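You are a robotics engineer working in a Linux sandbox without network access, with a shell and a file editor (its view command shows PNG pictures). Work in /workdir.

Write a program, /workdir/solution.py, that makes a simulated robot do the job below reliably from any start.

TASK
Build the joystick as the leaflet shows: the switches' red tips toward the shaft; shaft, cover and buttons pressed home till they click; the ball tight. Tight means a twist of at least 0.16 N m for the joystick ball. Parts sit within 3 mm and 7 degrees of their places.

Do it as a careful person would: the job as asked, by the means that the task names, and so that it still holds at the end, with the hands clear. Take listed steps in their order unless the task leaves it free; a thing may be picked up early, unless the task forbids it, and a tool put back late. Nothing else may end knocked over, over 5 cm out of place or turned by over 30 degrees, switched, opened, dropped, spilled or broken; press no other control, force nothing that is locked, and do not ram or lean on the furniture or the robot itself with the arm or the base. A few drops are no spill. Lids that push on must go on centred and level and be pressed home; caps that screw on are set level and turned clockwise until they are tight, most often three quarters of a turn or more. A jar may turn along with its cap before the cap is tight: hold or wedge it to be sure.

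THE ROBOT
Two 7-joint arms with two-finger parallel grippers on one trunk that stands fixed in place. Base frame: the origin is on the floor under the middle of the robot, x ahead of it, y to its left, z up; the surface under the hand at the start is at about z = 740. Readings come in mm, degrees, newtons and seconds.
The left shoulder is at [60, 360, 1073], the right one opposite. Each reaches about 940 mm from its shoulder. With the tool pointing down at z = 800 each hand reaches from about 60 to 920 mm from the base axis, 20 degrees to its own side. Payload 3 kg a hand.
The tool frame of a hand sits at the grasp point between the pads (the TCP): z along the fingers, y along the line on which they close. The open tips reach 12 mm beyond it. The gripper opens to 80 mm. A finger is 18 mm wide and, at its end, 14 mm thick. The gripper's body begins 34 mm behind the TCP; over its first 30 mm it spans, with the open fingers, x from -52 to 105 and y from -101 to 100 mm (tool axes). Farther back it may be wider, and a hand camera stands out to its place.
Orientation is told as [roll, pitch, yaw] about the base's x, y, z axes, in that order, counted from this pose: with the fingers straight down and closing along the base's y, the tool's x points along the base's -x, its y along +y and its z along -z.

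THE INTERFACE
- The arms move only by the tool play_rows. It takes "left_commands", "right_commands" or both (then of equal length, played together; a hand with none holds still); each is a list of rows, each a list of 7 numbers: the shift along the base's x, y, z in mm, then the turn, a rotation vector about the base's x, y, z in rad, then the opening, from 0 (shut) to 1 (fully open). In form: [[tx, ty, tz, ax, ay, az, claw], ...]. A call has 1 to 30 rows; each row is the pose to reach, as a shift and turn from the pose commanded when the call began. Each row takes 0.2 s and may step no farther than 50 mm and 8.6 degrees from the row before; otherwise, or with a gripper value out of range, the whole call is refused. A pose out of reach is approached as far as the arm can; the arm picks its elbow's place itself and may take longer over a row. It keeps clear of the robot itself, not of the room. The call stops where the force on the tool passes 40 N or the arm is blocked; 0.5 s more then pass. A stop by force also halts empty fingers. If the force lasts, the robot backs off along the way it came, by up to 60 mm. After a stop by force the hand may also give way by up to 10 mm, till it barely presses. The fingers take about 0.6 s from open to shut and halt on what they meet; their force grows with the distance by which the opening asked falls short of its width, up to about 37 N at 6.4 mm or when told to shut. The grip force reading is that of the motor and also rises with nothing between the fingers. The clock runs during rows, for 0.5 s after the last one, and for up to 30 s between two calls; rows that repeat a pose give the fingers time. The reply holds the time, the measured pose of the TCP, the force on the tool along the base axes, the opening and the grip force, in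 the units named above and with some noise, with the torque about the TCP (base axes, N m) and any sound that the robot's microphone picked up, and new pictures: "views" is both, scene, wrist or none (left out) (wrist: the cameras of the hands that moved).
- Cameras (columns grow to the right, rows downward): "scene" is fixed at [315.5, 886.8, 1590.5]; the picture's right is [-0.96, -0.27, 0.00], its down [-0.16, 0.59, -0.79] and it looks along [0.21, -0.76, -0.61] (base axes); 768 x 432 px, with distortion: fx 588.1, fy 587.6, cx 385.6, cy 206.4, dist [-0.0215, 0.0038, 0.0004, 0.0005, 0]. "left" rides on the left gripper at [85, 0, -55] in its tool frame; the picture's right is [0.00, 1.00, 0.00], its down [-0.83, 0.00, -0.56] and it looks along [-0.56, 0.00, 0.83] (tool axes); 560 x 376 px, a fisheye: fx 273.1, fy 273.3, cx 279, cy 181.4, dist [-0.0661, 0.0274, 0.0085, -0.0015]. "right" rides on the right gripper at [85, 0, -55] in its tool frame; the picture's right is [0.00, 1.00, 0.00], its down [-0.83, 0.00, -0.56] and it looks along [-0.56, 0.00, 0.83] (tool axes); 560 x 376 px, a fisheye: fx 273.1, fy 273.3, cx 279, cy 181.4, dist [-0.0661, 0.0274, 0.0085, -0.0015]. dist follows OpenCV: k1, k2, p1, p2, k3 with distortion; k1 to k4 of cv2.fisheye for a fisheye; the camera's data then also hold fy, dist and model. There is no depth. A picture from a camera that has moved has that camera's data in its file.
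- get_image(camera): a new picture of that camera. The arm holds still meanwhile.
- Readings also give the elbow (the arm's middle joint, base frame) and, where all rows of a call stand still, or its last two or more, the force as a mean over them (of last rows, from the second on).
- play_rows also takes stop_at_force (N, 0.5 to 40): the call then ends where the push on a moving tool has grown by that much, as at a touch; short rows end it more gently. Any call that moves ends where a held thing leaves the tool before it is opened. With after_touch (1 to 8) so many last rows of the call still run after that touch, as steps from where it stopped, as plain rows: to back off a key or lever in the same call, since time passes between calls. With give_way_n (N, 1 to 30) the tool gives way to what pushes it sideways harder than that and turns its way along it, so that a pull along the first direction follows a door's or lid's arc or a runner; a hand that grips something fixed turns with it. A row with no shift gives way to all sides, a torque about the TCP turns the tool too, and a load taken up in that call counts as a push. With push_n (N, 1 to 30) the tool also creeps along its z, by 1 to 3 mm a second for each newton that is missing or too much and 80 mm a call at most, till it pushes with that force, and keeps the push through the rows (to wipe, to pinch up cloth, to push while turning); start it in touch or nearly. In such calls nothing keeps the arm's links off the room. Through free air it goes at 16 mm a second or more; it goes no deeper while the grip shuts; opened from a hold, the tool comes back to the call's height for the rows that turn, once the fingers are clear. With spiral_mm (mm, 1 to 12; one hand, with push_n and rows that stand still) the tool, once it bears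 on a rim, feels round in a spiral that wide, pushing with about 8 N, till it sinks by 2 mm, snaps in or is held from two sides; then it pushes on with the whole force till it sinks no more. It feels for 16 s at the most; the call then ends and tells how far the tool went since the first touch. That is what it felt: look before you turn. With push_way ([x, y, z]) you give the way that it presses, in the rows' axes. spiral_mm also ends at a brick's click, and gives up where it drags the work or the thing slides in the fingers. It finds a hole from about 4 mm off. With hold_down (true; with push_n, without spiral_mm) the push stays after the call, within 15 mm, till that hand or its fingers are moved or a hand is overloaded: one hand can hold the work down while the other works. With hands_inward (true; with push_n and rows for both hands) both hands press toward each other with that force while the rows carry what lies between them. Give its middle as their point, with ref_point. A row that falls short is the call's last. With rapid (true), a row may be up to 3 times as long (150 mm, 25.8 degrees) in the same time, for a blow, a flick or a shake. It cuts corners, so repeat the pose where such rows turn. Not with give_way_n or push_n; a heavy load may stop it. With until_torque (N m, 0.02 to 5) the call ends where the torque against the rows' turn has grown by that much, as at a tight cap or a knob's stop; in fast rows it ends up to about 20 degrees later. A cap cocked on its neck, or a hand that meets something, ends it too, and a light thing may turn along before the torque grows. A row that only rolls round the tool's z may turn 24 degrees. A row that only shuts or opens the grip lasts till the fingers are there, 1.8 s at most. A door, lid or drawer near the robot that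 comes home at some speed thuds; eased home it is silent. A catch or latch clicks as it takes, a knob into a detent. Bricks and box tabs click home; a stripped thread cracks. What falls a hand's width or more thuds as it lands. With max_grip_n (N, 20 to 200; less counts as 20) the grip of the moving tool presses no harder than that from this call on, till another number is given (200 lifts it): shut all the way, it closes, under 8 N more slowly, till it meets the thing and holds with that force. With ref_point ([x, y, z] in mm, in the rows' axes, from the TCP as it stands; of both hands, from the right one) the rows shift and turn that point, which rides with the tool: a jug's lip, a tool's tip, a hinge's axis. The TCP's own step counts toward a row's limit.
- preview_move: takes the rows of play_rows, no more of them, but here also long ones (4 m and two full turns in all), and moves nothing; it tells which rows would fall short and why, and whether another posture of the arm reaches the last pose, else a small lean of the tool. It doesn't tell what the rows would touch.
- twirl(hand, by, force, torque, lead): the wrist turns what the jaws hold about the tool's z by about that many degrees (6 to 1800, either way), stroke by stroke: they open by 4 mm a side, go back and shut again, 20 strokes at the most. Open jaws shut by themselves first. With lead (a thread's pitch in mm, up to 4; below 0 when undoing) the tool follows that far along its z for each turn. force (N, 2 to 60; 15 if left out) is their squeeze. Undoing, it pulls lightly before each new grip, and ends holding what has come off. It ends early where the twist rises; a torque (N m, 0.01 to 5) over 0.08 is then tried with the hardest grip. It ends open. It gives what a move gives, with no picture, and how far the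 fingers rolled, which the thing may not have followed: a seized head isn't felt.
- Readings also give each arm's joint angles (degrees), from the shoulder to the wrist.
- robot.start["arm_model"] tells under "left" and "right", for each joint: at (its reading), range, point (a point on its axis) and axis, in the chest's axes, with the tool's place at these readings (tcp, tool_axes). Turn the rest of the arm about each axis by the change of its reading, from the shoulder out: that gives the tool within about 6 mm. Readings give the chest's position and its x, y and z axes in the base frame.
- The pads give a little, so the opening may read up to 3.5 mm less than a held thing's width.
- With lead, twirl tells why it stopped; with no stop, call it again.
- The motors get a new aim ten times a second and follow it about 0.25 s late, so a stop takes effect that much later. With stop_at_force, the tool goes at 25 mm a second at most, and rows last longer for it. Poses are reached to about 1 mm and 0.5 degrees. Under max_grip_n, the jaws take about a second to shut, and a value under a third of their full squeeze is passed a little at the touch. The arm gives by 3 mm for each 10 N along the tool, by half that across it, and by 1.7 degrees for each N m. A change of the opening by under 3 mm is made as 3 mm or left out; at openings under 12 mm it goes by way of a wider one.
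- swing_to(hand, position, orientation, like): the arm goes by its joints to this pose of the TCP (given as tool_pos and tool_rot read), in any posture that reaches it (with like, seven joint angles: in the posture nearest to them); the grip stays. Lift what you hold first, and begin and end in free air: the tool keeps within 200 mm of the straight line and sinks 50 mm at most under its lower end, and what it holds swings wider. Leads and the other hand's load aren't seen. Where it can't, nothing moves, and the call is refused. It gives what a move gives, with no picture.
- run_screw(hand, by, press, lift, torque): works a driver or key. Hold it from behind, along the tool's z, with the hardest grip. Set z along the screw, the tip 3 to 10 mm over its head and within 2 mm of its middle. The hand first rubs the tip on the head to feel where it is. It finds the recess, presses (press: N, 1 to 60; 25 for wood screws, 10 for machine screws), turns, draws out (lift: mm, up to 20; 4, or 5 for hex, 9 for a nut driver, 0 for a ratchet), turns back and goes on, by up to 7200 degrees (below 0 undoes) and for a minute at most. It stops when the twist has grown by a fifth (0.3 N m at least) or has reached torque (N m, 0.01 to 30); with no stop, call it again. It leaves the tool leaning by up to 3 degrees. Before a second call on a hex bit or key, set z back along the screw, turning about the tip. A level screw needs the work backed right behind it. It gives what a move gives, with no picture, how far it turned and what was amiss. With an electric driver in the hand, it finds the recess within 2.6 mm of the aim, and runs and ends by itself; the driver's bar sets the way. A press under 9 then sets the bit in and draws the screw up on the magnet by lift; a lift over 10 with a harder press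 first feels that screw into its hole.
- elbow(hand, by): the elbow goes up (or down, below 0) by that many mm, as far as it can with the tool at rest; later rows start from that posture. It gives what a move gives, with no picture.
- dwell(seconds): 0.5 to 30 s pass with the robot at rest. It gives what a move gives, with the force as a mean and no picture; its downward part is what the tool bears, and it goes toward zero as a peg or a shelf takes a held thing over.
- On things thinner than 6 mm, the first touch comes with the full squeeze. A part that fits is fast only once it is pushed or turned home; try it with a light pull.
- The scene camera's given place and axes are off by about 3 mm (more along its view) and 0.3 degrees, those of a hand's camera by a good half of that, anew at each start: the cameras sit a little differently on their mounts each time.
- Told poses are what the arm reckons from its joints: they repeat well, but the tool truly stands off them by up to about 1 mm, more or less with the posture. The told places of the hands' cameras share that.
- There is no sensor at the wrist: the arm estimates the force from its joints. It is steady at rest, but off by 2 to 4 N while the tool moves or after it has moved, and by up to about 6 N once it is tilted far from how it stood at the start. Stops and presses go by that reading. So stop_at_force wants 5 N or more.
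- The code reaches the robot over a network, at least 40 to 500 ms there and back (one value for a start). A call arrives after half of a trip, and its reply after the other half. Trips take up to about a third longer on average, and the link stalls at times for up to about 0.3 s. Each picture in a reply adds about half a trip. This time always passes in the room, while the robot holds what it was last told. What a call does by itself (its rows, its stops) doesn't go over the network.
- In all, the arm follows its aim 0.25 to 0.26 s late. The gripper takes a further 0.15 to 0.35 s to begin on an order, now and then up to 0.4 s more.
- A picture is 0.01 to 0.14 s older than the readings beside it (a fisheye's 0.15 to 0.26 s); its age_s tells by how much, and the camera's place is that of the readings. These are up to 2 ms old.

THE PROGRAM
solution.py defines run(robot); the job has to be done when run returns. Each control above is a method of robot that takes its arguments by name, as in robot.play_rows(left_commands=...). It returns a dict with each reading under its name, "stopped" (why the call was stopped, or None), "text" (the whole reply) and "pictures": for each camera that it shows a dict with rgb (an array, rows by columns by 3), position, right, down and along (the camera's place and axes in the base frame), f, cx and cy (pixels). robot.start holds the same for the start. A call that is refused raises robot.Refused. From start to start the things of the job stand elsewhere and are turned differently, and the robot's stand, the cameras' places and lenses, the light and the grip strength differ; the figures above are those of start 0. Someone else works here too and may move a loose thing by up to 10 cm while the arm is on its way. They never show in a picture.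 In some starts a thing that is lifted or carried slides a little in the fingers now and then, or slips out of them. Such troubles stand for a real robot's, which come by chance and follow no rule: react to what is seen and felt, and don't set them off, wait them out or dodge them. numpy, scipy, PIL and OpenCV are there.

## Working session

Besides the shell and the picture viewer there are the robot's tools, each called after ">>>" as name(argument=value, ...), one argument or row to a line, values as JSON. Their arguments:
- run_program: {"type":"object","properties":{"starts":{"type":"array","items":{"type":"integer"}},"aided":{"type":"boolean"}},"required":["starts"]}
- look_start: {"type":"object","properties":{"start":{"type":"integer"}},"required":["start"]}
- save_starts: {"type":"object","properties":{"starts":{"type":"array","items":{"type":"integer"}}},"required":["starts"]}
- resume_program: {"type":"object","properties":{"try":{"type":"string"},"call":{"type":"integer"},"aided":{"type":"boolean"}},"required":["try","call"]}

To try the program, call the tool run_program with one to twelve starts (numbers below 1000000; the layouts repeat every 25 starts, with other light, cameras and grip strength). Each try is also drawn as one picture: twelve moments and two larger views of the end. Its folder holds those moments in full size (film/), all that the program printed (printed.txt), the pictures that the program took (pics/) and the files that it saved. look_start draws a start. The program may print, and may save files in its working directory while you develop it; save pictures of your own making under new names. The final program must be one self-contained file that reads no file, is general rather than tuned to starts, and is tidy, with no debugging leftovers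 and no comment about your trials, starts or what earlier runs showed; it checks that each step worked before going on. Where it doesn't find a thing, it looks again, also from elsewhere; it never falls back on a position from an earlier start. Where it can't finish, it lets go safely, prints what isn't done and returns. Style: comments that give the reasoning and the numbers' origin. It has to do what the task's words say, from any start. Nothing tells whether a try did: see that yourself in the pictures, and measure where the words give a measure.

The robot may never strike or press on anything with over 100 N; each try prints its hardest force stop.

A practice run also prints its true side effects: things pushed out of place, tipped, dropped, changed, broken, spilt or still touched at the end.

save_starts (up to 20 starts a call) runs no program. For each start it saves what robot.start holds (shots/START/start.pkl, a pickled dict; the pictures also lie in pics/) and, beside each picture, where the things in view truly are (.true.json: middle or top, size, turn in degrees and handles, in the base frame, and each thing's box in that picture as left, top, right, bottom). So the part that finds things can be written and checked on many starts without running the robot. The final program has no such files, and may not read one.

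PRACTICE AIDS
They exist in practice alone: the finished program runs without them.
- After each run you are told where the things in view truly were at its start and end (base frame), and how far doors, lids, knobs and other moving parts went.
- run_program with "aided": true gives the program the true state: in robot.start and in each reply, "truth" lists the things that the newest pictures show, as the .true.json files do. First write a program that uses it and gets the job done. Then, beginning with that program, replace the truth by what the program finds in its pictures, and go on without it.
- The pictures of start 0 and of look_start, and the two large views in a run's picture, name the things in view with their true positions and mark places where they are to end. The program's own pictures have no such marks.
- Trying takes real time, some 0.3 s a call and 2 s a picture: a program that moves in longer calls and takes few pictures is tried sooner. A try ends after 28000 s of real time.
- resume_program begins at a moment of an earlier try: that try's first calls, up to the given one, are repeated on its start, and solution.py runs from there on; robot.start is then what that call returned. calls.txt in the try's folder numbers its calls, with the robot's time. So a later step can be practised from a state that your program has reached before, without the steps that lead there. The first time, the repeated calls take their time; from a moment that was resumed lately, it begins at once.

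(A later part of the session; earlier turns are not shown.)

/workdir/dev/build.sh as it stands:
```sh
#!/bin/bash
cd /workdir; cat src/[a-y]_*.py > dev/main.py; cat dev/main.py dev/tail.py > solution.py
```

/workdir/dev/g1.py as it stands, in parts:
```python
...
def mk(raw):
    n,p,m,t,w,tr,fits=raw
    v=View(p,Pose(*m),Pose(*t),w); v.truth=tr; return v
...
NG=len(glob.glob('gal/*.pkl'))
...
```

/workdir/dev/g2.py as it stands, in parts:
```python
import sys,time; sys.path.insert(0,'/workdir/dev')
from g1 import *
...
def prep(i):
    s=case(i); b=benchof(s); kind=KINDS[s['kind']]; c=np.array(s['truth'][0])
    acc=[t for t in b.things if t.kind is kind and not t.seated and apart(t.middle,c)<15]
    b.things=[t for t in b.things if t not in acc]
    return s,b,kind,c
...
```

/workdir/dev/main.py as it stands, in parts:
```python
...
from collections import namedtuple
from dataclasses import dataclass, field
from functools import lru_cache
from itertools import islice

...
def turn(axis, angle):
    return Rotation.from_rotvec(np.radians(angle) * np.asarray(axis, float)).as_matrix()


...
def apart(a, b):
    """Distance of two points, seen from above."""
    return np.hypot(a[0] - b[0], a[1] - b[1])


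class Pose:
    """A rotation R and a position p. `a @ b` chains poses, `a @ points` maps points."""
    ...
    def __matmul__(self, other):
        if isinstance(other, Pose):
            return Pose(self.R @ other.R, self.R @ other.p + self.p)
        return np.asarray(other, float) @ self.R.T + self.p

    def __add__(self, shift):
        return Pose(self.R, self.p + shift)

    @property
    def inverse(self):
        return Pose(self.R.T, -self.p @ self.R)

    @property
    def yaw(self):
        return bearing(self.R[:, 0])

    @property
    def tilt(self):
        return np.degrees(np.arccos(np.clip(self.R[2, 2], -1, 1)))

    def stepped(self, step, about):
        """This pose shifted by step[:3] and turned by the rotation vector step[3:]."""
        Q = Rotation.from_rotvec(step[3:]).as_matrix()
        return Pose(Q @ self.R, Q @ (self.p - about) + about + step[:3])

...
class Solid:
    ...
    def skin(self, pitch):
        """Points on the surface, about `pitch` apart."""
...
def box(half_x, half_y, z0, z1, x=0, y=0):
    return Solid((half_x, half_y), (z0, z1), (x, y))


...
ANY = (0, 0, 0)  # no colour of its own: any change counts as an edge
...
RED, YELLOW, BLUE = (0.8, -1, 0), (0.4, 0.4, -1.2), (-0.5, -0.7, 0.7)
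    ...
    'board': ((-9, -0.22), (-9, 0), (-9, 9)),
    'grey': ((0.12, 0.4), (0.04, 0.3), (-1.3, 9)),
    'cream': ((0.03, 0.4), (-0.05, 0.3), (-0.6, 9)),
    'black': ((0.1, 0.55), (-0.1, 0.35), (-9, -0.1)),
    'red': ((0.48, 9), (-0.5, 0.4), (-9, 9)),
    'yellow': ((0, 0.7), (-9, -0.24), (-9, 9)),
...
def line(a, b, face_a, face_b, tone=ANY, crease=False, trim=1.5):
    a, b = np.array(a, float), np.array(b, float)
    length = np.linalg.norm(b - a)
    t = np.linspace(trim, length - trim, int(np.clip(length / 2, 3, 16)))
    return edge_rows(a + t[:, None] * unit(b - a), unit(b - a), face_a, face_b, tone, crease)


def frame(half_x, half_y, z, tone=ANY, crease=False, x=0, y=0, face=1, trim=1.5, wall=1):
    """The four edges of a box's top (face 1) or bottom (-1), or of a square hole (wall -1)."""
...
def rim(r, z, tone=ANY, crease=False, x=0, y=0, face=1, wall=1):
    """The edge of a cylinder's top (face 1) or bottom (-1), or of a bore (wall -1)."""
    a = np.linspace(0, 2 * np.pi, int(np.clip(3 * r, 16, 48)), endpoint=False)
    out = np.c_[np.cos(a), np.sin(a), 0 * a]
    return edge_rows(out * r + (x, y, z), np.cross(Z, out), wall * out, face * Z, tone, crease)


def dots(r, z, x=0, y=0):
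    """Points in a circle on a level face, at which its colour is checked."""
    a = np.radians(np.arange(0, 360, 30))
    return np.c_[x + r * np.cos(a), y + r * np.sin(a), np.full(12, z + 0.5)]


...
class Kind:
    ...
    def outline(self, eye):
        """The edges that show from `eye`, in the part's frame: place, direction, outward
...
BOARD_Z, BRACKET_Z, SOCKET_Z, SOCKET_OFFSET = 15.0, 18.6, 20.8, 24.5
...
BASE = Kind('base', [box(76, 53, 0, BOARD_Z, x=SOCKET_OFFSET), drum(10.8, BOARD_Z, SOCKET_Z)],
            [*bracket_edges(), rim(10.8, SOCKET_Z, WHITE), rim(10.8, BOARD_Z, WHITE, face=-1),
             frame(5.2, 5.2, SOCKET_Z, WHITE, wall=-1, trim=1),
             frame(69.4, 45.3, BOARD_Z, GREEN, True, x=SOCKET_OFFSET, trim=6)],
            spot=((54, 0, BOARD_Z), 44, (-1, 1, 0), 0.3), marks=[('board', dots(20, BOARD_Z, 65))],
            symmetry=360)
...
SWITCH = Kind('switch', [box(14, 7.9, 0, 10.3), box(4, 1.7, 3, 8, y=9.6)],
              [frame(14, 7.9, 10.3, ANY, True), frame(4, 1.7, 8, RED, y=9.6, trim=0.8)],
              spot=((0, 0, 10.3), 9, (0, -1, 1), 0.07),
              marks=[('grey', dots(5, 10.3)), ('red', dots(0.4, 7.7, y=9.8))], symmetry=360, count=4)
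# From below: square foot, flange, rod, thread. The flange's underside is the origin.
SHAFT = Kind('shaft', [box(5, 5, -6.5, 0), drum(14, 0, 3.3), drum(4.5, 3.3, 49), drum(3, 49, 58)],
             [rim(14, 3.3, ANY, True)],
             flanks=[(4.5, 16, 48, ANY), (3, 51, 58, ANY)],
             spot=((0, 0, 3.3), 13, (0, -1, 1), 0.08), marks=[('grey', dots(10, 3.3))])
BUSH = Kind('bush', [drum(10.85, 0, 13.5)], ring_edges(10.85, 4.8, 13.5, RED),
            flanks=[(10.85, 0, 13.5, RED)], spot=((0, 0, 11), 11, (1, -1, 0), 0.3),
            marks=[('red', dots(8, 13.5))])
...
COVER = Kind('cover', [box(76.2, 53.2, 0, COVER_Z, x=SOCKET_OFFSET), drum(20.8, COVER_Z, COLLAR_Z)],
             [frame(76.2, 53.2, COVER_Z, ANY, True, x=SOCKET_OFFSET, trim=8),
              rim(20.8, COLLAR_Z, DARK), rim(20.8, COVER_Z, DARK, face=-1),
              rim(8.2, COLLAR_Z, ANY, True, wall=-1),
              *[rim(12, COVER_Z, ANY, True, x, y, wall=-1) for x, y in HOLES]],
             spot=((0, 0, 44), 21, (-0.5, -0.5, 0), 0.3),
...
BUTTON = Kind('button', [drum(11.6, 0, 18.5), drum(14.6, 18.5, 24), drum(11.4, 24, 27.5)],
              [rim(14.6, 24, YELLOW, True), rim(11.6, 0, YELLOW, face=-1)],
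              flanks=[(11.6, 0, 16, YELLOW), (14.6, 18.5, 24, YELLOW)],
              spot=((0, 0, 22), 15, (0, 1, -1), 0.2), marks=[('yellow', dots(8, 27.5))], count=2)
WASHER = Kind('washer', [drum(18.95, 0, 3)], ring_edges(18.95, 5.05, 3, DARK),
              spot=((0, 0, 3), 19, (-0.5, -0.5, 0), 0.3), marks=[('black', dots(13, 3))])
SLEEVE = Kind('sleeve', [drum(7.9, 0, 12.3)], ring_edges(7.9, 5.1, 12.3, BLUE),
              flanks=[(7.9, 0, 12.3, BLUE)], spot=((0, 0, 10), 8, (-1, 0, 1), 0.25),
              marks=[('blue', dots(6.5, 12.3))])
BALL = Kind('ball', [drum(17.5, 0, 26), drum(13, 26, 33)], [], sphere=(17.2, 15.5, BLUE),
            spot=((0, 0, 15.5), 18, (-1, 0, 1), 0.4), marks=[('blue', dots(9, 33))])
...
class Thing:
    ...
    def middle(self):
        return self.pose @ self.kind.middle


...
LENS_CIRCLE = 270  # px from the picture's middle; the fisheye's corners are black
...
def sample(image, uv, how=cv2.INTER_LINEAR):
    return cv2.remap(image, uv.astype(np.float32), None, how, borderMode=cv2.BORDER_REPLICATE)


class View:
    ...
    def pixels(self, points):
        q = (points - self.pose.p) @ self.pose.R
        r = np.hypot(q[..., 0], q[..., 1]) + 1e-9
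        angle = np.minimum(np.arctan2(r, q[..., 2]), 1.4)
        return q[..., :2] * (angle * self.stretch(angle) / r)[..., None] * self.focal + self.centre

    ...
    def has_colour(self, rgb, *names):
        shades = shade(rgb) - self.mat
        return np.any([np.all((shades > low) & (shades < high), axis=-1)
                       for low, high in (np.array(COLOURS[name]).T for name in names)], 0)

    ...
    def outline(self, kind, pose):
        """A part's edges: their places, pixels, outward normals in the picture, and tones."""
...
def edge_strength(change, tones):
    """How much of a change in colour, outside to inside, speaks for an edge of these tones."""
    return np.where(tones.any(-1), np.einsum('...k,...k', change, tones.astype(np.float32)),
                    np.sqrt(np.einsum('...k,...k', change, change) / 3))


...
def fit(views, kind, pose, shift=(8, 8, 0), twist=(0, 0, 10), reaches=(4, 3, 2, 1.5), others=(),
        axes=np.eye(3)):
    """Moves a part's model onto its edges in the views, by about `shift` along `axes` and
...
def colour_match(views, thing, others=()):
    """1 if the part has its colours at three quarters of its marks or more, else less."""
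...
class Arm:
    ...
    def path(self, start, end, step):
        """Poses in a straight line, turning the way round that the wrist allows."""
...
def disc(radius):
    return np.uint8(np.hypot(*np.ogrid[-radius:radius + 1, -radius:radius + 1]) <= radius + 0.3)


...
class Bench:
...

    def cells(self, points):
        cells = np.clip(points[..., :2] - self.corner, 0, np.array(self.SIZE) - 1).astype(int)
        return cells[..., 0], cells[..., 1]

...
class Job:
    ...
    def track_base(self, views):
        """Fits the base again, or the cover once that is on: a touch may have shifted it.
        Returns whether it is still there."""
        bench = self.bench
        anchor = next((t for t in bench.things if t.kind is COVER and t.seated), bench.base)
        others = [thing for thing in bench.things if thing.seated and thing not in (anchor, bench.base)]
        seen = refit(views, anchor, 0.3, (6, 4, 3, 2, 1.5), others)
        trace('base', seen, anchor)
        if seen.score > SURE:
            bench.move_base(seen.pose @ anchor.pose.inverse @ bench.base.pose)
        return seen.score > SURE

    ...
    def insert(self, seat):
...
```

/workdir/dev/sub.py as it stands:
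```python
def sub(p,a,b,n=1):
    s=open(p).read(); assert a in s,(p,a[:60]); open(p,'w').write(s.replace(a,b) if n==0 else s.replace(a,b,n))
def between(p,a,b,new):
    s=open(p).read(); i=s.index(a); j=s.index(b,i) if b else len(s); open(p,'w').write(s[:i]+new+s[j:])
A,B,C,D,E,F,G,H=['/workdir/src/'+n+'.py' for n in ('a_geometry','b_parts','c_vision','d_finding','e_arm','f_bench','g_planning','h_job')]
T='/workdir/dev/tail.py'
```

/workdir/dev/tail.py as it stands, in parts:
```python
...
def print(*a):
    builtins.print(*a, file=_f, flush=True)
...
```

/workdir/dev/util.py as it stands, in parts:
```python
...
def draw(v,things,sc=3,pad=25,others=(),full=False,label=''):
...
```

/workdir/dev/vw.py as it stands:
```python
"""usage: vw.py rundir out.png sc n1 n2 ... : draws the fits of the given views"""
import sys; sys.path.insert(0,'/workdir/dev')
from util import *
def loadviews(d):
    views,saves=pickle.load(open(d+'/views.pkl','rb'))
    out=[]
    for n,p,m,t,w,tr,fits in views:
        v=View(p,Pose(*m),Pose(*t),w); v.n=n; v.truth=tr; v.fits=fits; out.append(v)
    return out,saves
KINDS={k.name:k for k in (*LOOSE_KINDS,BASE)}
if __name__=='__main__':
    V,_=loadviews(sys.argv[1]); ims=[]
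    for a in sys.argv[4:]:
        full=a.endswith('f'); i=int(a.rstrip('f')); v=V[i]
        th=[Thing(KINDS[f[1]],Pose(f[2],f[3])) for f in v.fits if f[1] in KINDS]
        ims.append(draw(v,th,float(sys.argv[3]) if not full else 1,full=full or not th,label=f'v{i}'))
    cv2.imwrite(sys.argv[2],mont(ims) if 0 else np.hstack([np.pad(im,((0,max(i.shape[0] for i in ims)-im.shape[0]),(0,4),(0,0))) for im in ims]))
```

```bash
cd /workdir && cp -r src src_027 && cat > src/d_strays.py <<'EOF'


# -------------------------------------------------------------------- finding a dropped part

def corners(half_x, half_y, z0, z1, tone=ANY, y=0):
    """The four upright edges of a box."""
    return np.vstack([line((s * half_x, y + t * half_y, z0), (s * half_x, y + t * half_y, z1),
                           s * X, t * Y, tone, True, 0.8) for s in (-1, 1) for t in (-1, 1)])


def all_round(kind, edges=(), flanks=(), marks=()):
    return replace(kind, edges=[kind.edges, *edges], flanks=[*kind.flanks, *flanks],
                   marks=[*kind.marks, *marks])


# How a kind of part is found after a fall: its colours, its model with the edges that don't show
# while it stands, and the turns about its x and y with which it comes to rest on a level face.
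Stray = namedtuple('Stray', 'colours model rests')
STRAYS = {
    SWITCH: Stray(('grey', 'black', 'red'),
                  all_round(SWITCH, [frame(14, 7.9, 0, ANY, True, face=-1), corners(14, 7.9, 0, 10.3),
                                     frame(4, 1.7, 3, RED, y=9.6, face=-1, trim=0.8)],
                            marks=[('sooty', dots(5, -1)), ('red', dots(0.4, 2.3, y=9.8))]),
                  ((0, 0), (180, 0), (90, 0), (-90, 0), (0, 90), (0, -90))),
    SHAFT: Stray(('grey', 'cream'),
                 all_round(SHAFT, [rim(14, 0, ANY, True, face=-1), rim(3, 58)], [(4.5, 5, 17, ANY)],
                           [('grey', dots(10, -1))]),
                 ((0, 0), (0, 102), (0, 118))),
    BUSH: Stray(('red',), BUSH, ((0, 0), (0, 90))),
    COVER: Stray(('black',), COVER, ((0, 0),)),
    BUTTON: Stray(('yellow',),
                  all_round(BUTTON, [rim(14.6, 18.5, YELLOW, True, face=-1), rim(11.4, 27, YELLOW)]),
                  ((0, 0), (0, 81), (0, 180))),
    WASHER: Stray(('black',), WASHER, ((0, 0),)),
    SLEEVE: Stray(('blue',), SLEEVE, ((0, 0), (0, 90))),
    BALL: Stray(('blue',), BALL, ((0, 0),)),
}
# The black rim of the base.
BASE_RIM = [solid for s in (-1, 1) for solid in (box(76, 4, 0, 16, SOCKET_OFFSET, s * 49.5),
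                                                 box(4, 53, 0, 16, SOCKET_OFFSET + s * 72.5))]


def stray_places(views, bench, kind, middle, span, cell):
    """Places in space at which the views agree on a patch of the part's colours that no known
    thing accounts for. The clearest and nearest to `middle` come first."""
    radius = kind.spot[1]
    grid = np.stack(np.meshgrid(*[np.arange(c - span, c + span, cell) for c in middle[:2]],
                                bench.table + np.arange(2, 90, cell), indexing='ij'), -1)
    # The part may lie on the base or on the fitted cover, so their flat tops are not blanked.
    known = [thing.pose @ solid.skin(8) for thing in bench.things
             for solid in thing.kind.solids[thing.seated and thing.kind in (BASE, COVER):]]
    if bench.anchor is bench.base:
        known += [bench.base.pose @ solid.skin(8) for solid in BASE_RIM]
    votes = voters = 0
    for view in views:
        mask = np.uint8(view.has_colour(view.rgb, *STRAYS[kind].colours))
        for points in known + [view.tool @ solid.skin(8) for solid in view.hand[:6]]:
            hull = cv2.convexHull(np.int32(view.pixels(points).round()))
            cv2.polylines(cv2.fillConvexPoly(mask, hull, 0), [hull], True, 0, 3)
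        px_per_mm = view.focal[0] / np.linalg.norm(view.pose.p - (*middle[:2], bench.table))
        rows, columns = np.indices(mask.shape)
        lens = np.float32(np.hypot(columns - view.centre[0], rows - view.centre[1]) < LENS_CIRCLE)
        mask = cv2.morphologyEx(mask, cv2.MORPH_OPEN, disc(round(2 * px_per_mm)))  # no print or lines
        share = cv2.GaussianBlur(mask * lens, (0, 0), 0.7 * radius * px_per_mm)
        uv = np.float32(view.pixels(grid).reshape(len(grid), -1, 2))
        votes = votes + cv2.remap(share, uv, None, cv2.INTER_LINEAR)
        voters = voters + cv2.remap(lens, uv, None, cv2.INTER_LINEAR)
    merit = (votes / (voters + 0.5)).reshape(grid.shape[:3])
    size = int(2 * radius / cell) | 1
    peaks = (merit > 0.1) & (merit == ndimage.maximum_filter(merit, (size, size, 2 * grid.shape[2])))
    peaks &= bench.clutter[bench.cells(grid)] < 40  # not the pictures on the leaflet
    distance = np.linalg.norm(grid[peaks][:, :2] - middle[:2], axis=1)
    return grid[peaks][np.argsort(distance / 200 - merit[peaks])]


def best_shift(views, kind, pose, shifts):
    """How well the part's edges show at the best of these shifts, and that pose."""
    merit, pivot = 0, pose @ kind.spot[0]
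    for view in views:
        _, uv, normal, tones = view.outline(kind, pose)
        uv = uv + (view.pixels(pivot + shifts) - view.pixels(pivot))[:, None]
        inside, outside = (sample(view.rgb, uv + side * 3 * normal) for side in (-1, 1))
        contrast = edge_strength(inside - outside, tones) / (inside[..., 1] + outside[..., 1] + 60)
        merit = merit + np.clip(contrast * 8, -0.5, 1).mean(1)
    return merit.max(), pose + shifts[merit.argmax()]


def recognise(views, kind, place, others):
    """The part as it lies about this place, whichever way up, from close views."""
    _, model, rests = STRAYS[kind]
    spot = np.array(kind.spot[0]) if kind in (SHAFT, COVER) else kind.middle
    cube = np.array(list(product((-1, 0, 1), repeat=3)))
    wide = np.array(list(product(range(-6, 7, 2), range(-6, 7, 2), range(-9, 4, 3))))
    step = 7.5 if kind in (SHAFT, COVER) else 15
    turns = [turn(Z, yaw) @ turn(X, x) @ turn(Y, y) for x, y in rests
             for yaw in np.arange(0, 360 if kind.symmetry or y % 180 else 1, step)]
    tried = sorted((best_shift(views, model, Pose(R, place - R @ spot), wide) for R in turns),
                   key=lambda option: -option[0])
    found = []
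    for merit, pose in tried[:8]:
        # It may lean on something: a climb over small turns finds out.
        for size in (12, 12, 6) if kind is not BALL else ():
            merit, pose = max([(merit, pose)] + [
                best_shift(views, model, pose.stepped(np.r_[0, 0, 0, np.radians(size) * axis], pose @ spot), 1.5 * cube)
                for axis in np.vstack([np.eye(3), -np.eye(3)])], key=lambda option: option[0])
        twist = (15, 15, 15 * bool(kind.symmetry)) if kind is not BALL else (0, 0, 0)
        thing = fit(views, model, pose, (6, 6, 6), twist, (6, 4, 3, 2, 1.5), others, pose.R)
        # A switch's outline is nearly the same whichever way round it is; its colours decide.
        for axis in (None, X, Y, Z) if kind is SWITCH else (None,):
            if axis is not None:
                pose = thing.pose.stepped(np.r_[0, 0, 0, thing.pose.R @ axis * np.pi], thing.pose @ (0, 0, 5.15))
            seen = thing if axis is None else fit(views, model, pose, (2, 2, 2), (5, 5, 5), (2, 1.5), others)
            found.append(Thing(kind, seen.pose, seen.score * colour_match(views, seen, others)))
    return max(found, key=lambda thing: thing.score)
EOF
cat > /tmp/e.py <<'EOF'
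import sys; sys.path.insert(0,'/workdir/dev')
from sub import *
sub(A,"from dataclasses import dataclass, field","from dataclasses import dataclass, field, replace")
sub(A,"from itertools import islice","from itertools import islice, product")
sub(B,"'grey': ((0.12, 0.4), (0.04, 0.3), (-1.3, 9)),","'grey': ((0.12, 0.4), (0.04, 0.3), (-0.42, 9)),")
sub(B,"    'red': ((0.48","    'sooty': ((0, 0.7), (-0.2, 0.5), (-9, -0.42)),\n    'red': ((0.48")
sub(F,"    def cells(self, points):","""    @property
    def anchor(self):
        \"\"\"What shows where the joystick is: the base, or the cover once that is on.\"\"\"
        return next((thing for thing in self.things if thing.kind is COVER and thing.seated), self.base)

    def cells(self, points):""")
sub(H,"anchor = next((t for t in bench.things if t.kind is COVER and t.seated), bench.base)","anchor = bench.anchor")
EOF
python /tmp/e.py; dev/build.sh; cat > dev/g5.py <<'EOF'
import sys,time; sys.path.insert(0,'/workdir/dev')
from g1 import *
from g2 import prep
ims=[]
for i in (map(int,sys.argv[2:]) if len(sys.argv)>2 else range(NG)):
    s,b,kind,c=prep(i); t0=time.time()
    P=stray_places([mk(r) for r in s['survey']],b,kind,s['at'],300,4)
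    d=np.linalg.norm(P-c,axis=1); rank=int(np.argmax(d<40))
    close=[mk(r) for r in s['close']]
    Q=stray_places(close,b,kind,P[rank],20,1.5)
    others=[t for t in b.things if t.kind is not BASE and apart(t.middle,Q[0])<120]
    t=recognise(close,kind,Q[0],others)
    print(i,s['kind'],'rank',rank,'truth tilt',s['truth'][1],'yaw',s['truth'][2],'| tilt %.0f yaw %.0f'%(t.pose.tilt,t.pose.yaw),(t.middle-c).round(1),'s %.2f'%t.score,'%.0fs'%(time.time()-t0),flush=True)
    im=draw(close[0],[Thing(STRAYS[kind].model,t.pose)],3,10); f=170/max(im.shape[:2]); im=cv2.resize(im,None,fx=f,fy=f,interpolation=cv2.INTER_AREA); im=np.pad(im,((0,172-im.shape[0]),(0,172-im.shape[1]),(0,0))); cv2.putText(im,str(i),(2,12),0,.45,(255,255,255)); ims.append(im)
while len(ims)%8: ims.append(ims[0]*0)
cv2.imwrite(sys.argv[1],np.vstack([np.hstack(ims[i:i+8]) for i in range(0,len(ims),8)]))
EOF
export OMP_NUM_THREADS=1 OPENBLAS_NUM_THREADS=1; python dev/g5.py /tmp/a.png $(seq 0 17) > /tmp/a.txt 2>&1 & python dev/g5.py /tmp/b.png $(seq 18 36) > /tmp/b.txt 2>&1; wait; cat /tmp/a.txt /tmp/b.txt
```

```text
0 button rank 0 truth tilt 0 yaw -93.0 | tilt 0 yaw 18 [-0.   0.8  1.1] s 0.58 1s
1 button rank 0 truth tilt 81 yaw 91.0 | tilt 80 yaw 51 [-0.6  0.5  1.3] s 0.54 1s
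2 washer rank 0 truth tilt 180 yaw 133.0 | tilt 1 yaw 12 [-0.6  1.3  1.6] s 0.76 0s
3 sleeve rank 0 truth tilt 18 yaw -2.0 | tilt 17 yaw 2 [-0.4  0.8  1.3] s 0.66 1s
4 ball rank 0 truth tilt 120 yaw 2.0 | tilt 0 yaw 0 [-0.1 -0.1  3.7] s 0.60 0s
5 switch rank 0 truth tilt 0 yaw -104.0 | tilt 1 yaw -103 [-0.4  0.3  0.9] s 0.75 2s
6 switch rank 1 truth tilt 0 yaw -47.0 | tilt 1 yaw -48 [ 0.3 -0.1  1.2] s 0.70 2s
7 shaft rank 0 truth tilt 0 yaw -29.0 | tilt 0 yaw 30 [ 0.1 -0.4  0.1] s 0.67 2s
8 switch rank 0 truth tilt 0 yaw -20.0 | tilt 1 yaw -20 [-0.6 -0.8  1.9] s 0.65 2s
9 switch rank 0 truth tilt 22 yaw -162.0 | tilt 21 yaw -162 [0.3 0.1 1.8] s 0.64 2s
10 switch rank 0 truth tilt 0 yaw -135.0 | tilt 0 yaw -134 [ 0.2 -0.4  1.6] s 0.66 2s
11 shaft rank 0 truth tilt 102 yaw 131.0 | tilt 99 yaw 22 [-4.6  2.4  7.7] s 0.29 2s
12 switch rank 0 truth tilt 0 yaw 52.0 | tilt 2 yaw 51 [-0.   1.1  1.8] s 0.66 2s
13 switch rank 0 truth tilt 0 yaw -81.0 | tilt 1 yaw -80 [0.2 1.  2.2] s 0.67 2s
14 shaft rank 2 truth tilt 118 yaw 172.0 | tilt 123 yaw 155 [-1.2  0.5  2.6] s 0.33 2s
15 switch rank 0 truth tilt 180 yaw 71.0 | tilt 177 yaw 71 [ 0.7 -0.3  0.8] s 0.58 2s
16 switch rank 0 truth tilt 180 yaw 51.0 | tilt 177 yaw 51 [ 0.1 -0.1  0.4] s 0.60 2s
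17 switch rank 0 truth tilt 0 yaw -81.0 | tilt 1 yaw -82 [-0.6 -0.4  0.9] s 0.64 2s
18 shaft rank 0 truth tilt 102 yaw 12.0 | tilt 103 yaw -87 [-0.4 -0.7  0.4] s 0.23 2s
19 bush rank 0 truth tilt 0 yaw 92.0 | tilt 2 yaw 0 [-0.3  1.2  0.4] s 0.62 1s
20 cover rank 0 truth tilt 15 yaw -25.0 | tilt 16 yaw -26 [ 2.1  0.2 -4.2] s 0.37 2s
21 bush rank 0 truth tilt 90 yaw 155.0 | tilt 90 yaw 163 [-0.5  0.2  1.1] s 0.69 1s
22 cover rank 0 truth tilt 27 yaw -35.0 | tilt 27 yaw -3 [ 3.5 12.  -5.7] s 0.44 2s
23 bush rank 0 truth tilt 0 yaw 166.0 | tilt 1 yaw -24 [-0.3  0.3 -0.2] s 0.61 1s
24 cover rank 0 truth tilt 10 yaw -99.0 | tilt 10 yaw -99 [-0.5 -0.4  0.9] s 0.76 2s
25 switch rank 0 truth tilt 180 yaw -6.0 | tilt 177 yaw -6 [-0.   0.2  2.5] s 0.66 2s
26 switch rank 0 truth tilt 0 yaw 165.0 | tilt 1 yaw 165 [-0.1  0.1  2.5] s 0.59 2s
27 switch rank 0 truth tilt 0 yaw -129.0 | tilt 1 yaw -130 [-0.   0.6  2.5] s 0.65 2s
28 shaft rank 1 truth tilt 102 yaw 140.0 | tilt 102 yaw -156 [-0.5  0.2  2.3] s 0.18 2s
29 switch rank 0 truth tilt 166 yaw 51.0 | tilt 165 yaw 51 [ 0.6 -0.9  0.4] s 0.58 2s
30 switch rank 0 truth tilt 0 yaw 157.0 | tilt 0 yaw 157 [ 0.6 -1.1  1.6] s 0.57 2s
31 switch rank 0 truth tilt 0 yaw 12.0 | tilt 1 yaw 11 [-0.1 -0.9  1.3] s 0.69 2s
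32 shaft rank 0 truth tilt 102 yaw -44.0 | tilt 103 yaw 63 [ 0.6 -0.   0.5] s 0.00 2s
33 button rank 2 truth tilt 0 yaw -159.0 | tilt 1 yaw -0 [ 1.2 -0.7  0.8] s 0.53 1s
34 washer rank 0 truth tilt 0 yaw -14.0 | tilt 1 yaw -12 [ 1.8 -0.3  1.4] s 0.68 0s
35 sleeve rank 0 truth tilt 0 yaw -91.0 | tilt 1 yaw -0 [0.9 0.1 1.2] s 0.76 1s
36 ball rank 0 truth tilt 0 yaw -29.0 | tilt 0 yaw 0 [ 0.6 -0.3  2. ] s 0.55 0s
```

```bash
cd /workdir && python -c "
import cv2,numpy as np
cv2.imwrite('/tmp/c.png',np.vstack([cv2.imread('/tmp/a.png'),cv2.imread('/tmp/b.png')]))"
```

```text
(no output)
```

View /tmp/c.png

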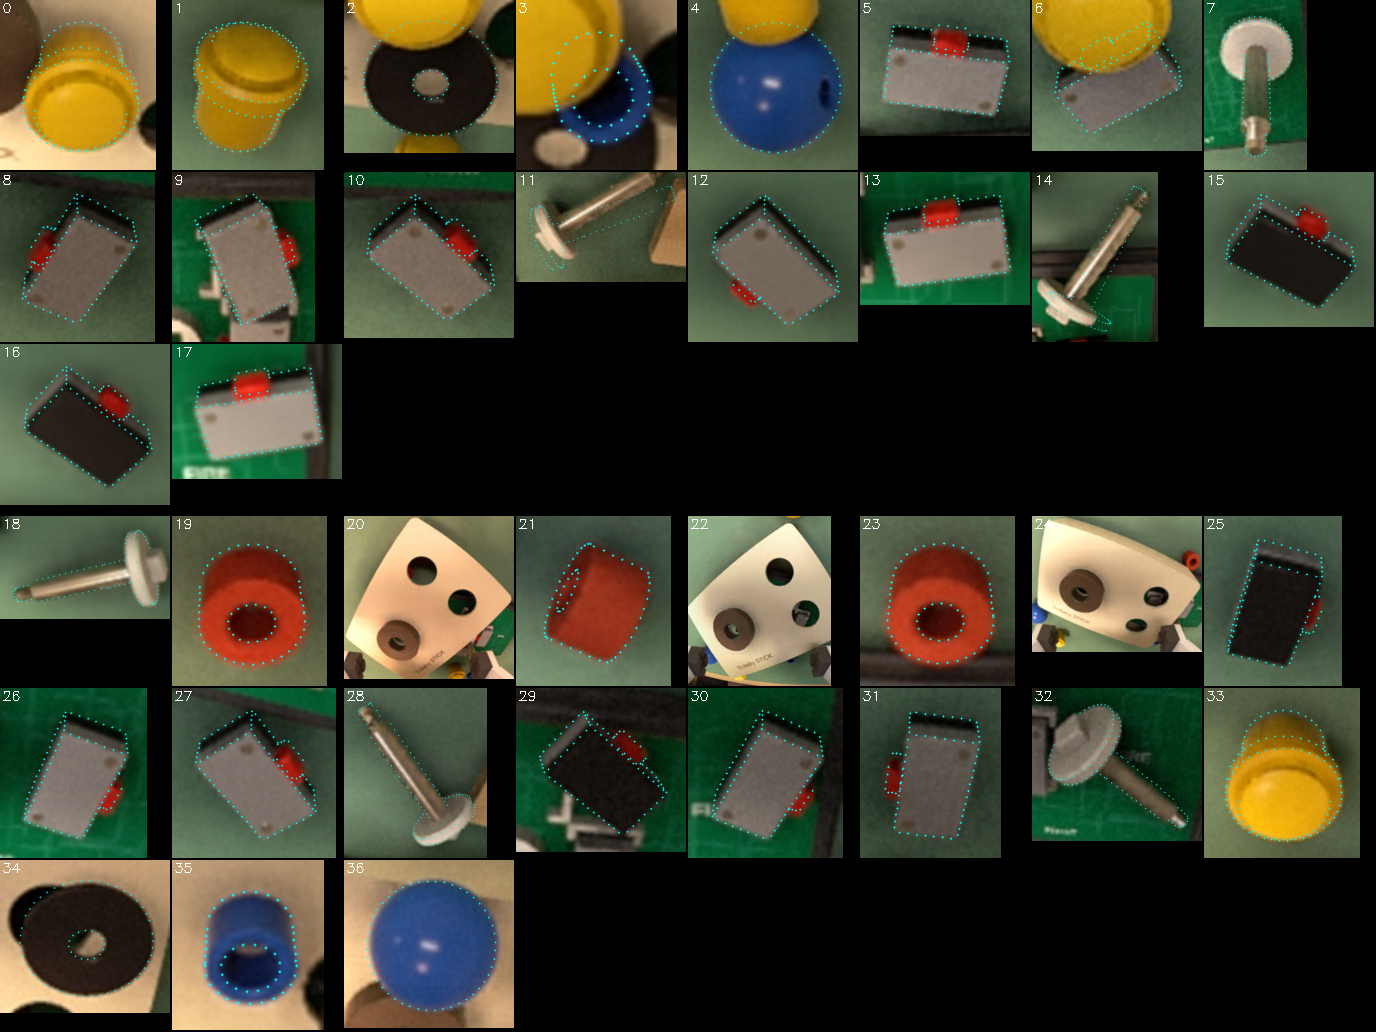

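```bash
cd /workdir && cat > /tmp/e.py <<'EOF'
import sys; sys.path.insert(0,'/workdir/dev')
from sub import *
S='/workdir/src/d_strays.py'
sub(B,"'grey': ((0.12, 0.4), (0.04, 0.3), (-0.42, 9)),","'grey': ((0.12, 0.4), (0.04, 0.3), (-1.3, 9)),\n    'steel': ((0.12, 0.4), (0.04, 0.3), (-0.42, 9)),")
sub(B,"marks=[('grey', dots(5, 10.3))","marks=[('steel', dots(5, 10.3))")
sub(S,"((0, 0), (0, 102), (0, 118))","((0, 0), (0, 90), (0, 102), (0, 110), (0, 118))")
sub(S,"COVER: Stray(('black',), COVER, ((0, 0),)),","COVER: Stray(('black',), COVER, tuple(product((0, -18, 18), repeat=2))),")
sub(S,"step = 7.5 if kind in (SHAFT, COVER) else 15","step = {SHAFT: 4, COVER: 8}.get(kind, 15)")
sub(S,"tried[:8]","tried[:12]")
sub(S,"for size in (12, 12, 6) if","for size in (step * 0.8, step * 0.8, step * 0.4) if")
sub(S,"[(4.5, 5, 17, ANY)],\n                           [('grey', dots(10, -1))]),","[(4.5, 5, 17, ANY)]),")
sub(S,"seen.score * colour_match(views, seen, others)","seen.score * (colour_match(views, seen, others) if kind is SWITCH else 1)")
EOF
python /tmp/e.py; dev/build.sh; export OMP_NUM_THREADS=1 OPENBLAS_NUM_THREADS=1; python dev/g5.py /tmp/a.png 7 11 14 18 28 32 9 15 > /tmp/a.txt 2>&1 & python dev/g5.py /tmp/b.png 20 22 24 29 3 6 > /tmp/b.txt 2>&1; wait; cat /tmp/a.txt /tmp/b.txt
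```

```text
7 shaft rank 0 truth tilt 0 yaw -29.0 | tilt 0 yaw 5 [ 0.1 -0.4  0.1] s 0.76 4s
11 shaft rank 0 truth tilt 102 yaw 131.0 | tilt 102 yaw 113 [-0.4  0.2  1.4] s 0.63 4s
14 shaft rank 2 truth tilt 118 yaw 172.0 | tilt 119 yaw 126 [-0.   2.1  1.4] s 0.61 4s
18 shaft rank 0 truth tilt 102 yaw 12.0 | tilt 103 yaw -94 [-0.5 -0.8  0.4] s 0.53 4s
28 shaft rank 1 truth tilt 102 yaw 140.0 | tilt 102 yaw -107 [-0.5  0.2  2.3] s 0.60 4s
32 shaft rank 0 truth tilt 102 yaw -44.0 | tilt 103 yaw 71 [ 0.7 -0.1  0.4] s 0.64 4s
9 switch rank 0 truth tilt 22 yaw -162.0 | tilt 21 yaw -162 [0.3 0.1 1.8] s 0.64 2s
15 switch rank 0 truth tilt 180 yaw 71.0 | tilt 177 yaw 71 [ 0.7 -0.3  0.8] s 0.58 2s
20 cover rank 0 truth tilt 15 yaw -25.0 | tilt 14 yaw -25 [0.6 0.6 0.6] s 0.84 5s
22 cover rank 0 truth tilt 27 yaw -35.0 | tilt 27 yaw -35 [-0.6 -0.5  0.9] s 0.82 5s
24 cover rank 0 truth tilt 10 yaw -99.0 | tilt 10 yaw -99 [-0.5 -0.4  0.9] s 0.76 5s
29 switch rank 0 truth tilt 166 yaw 51.0 | tilt 165 yaw 51 [ 0.6 -0.9  0.4] s 0.59 2s
3 sleeve rank 0 truth tilt 18 yaw -2.0 | tilt 17 yaw 2 [-0.4  0.8  1.3] s 0.66 1s
6 switch rank 1 truth tilt 0 yaw -47.0 | tilt 1 yaw -48 [ 0.3 -0.1  1.2] s 0.70 2s
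```

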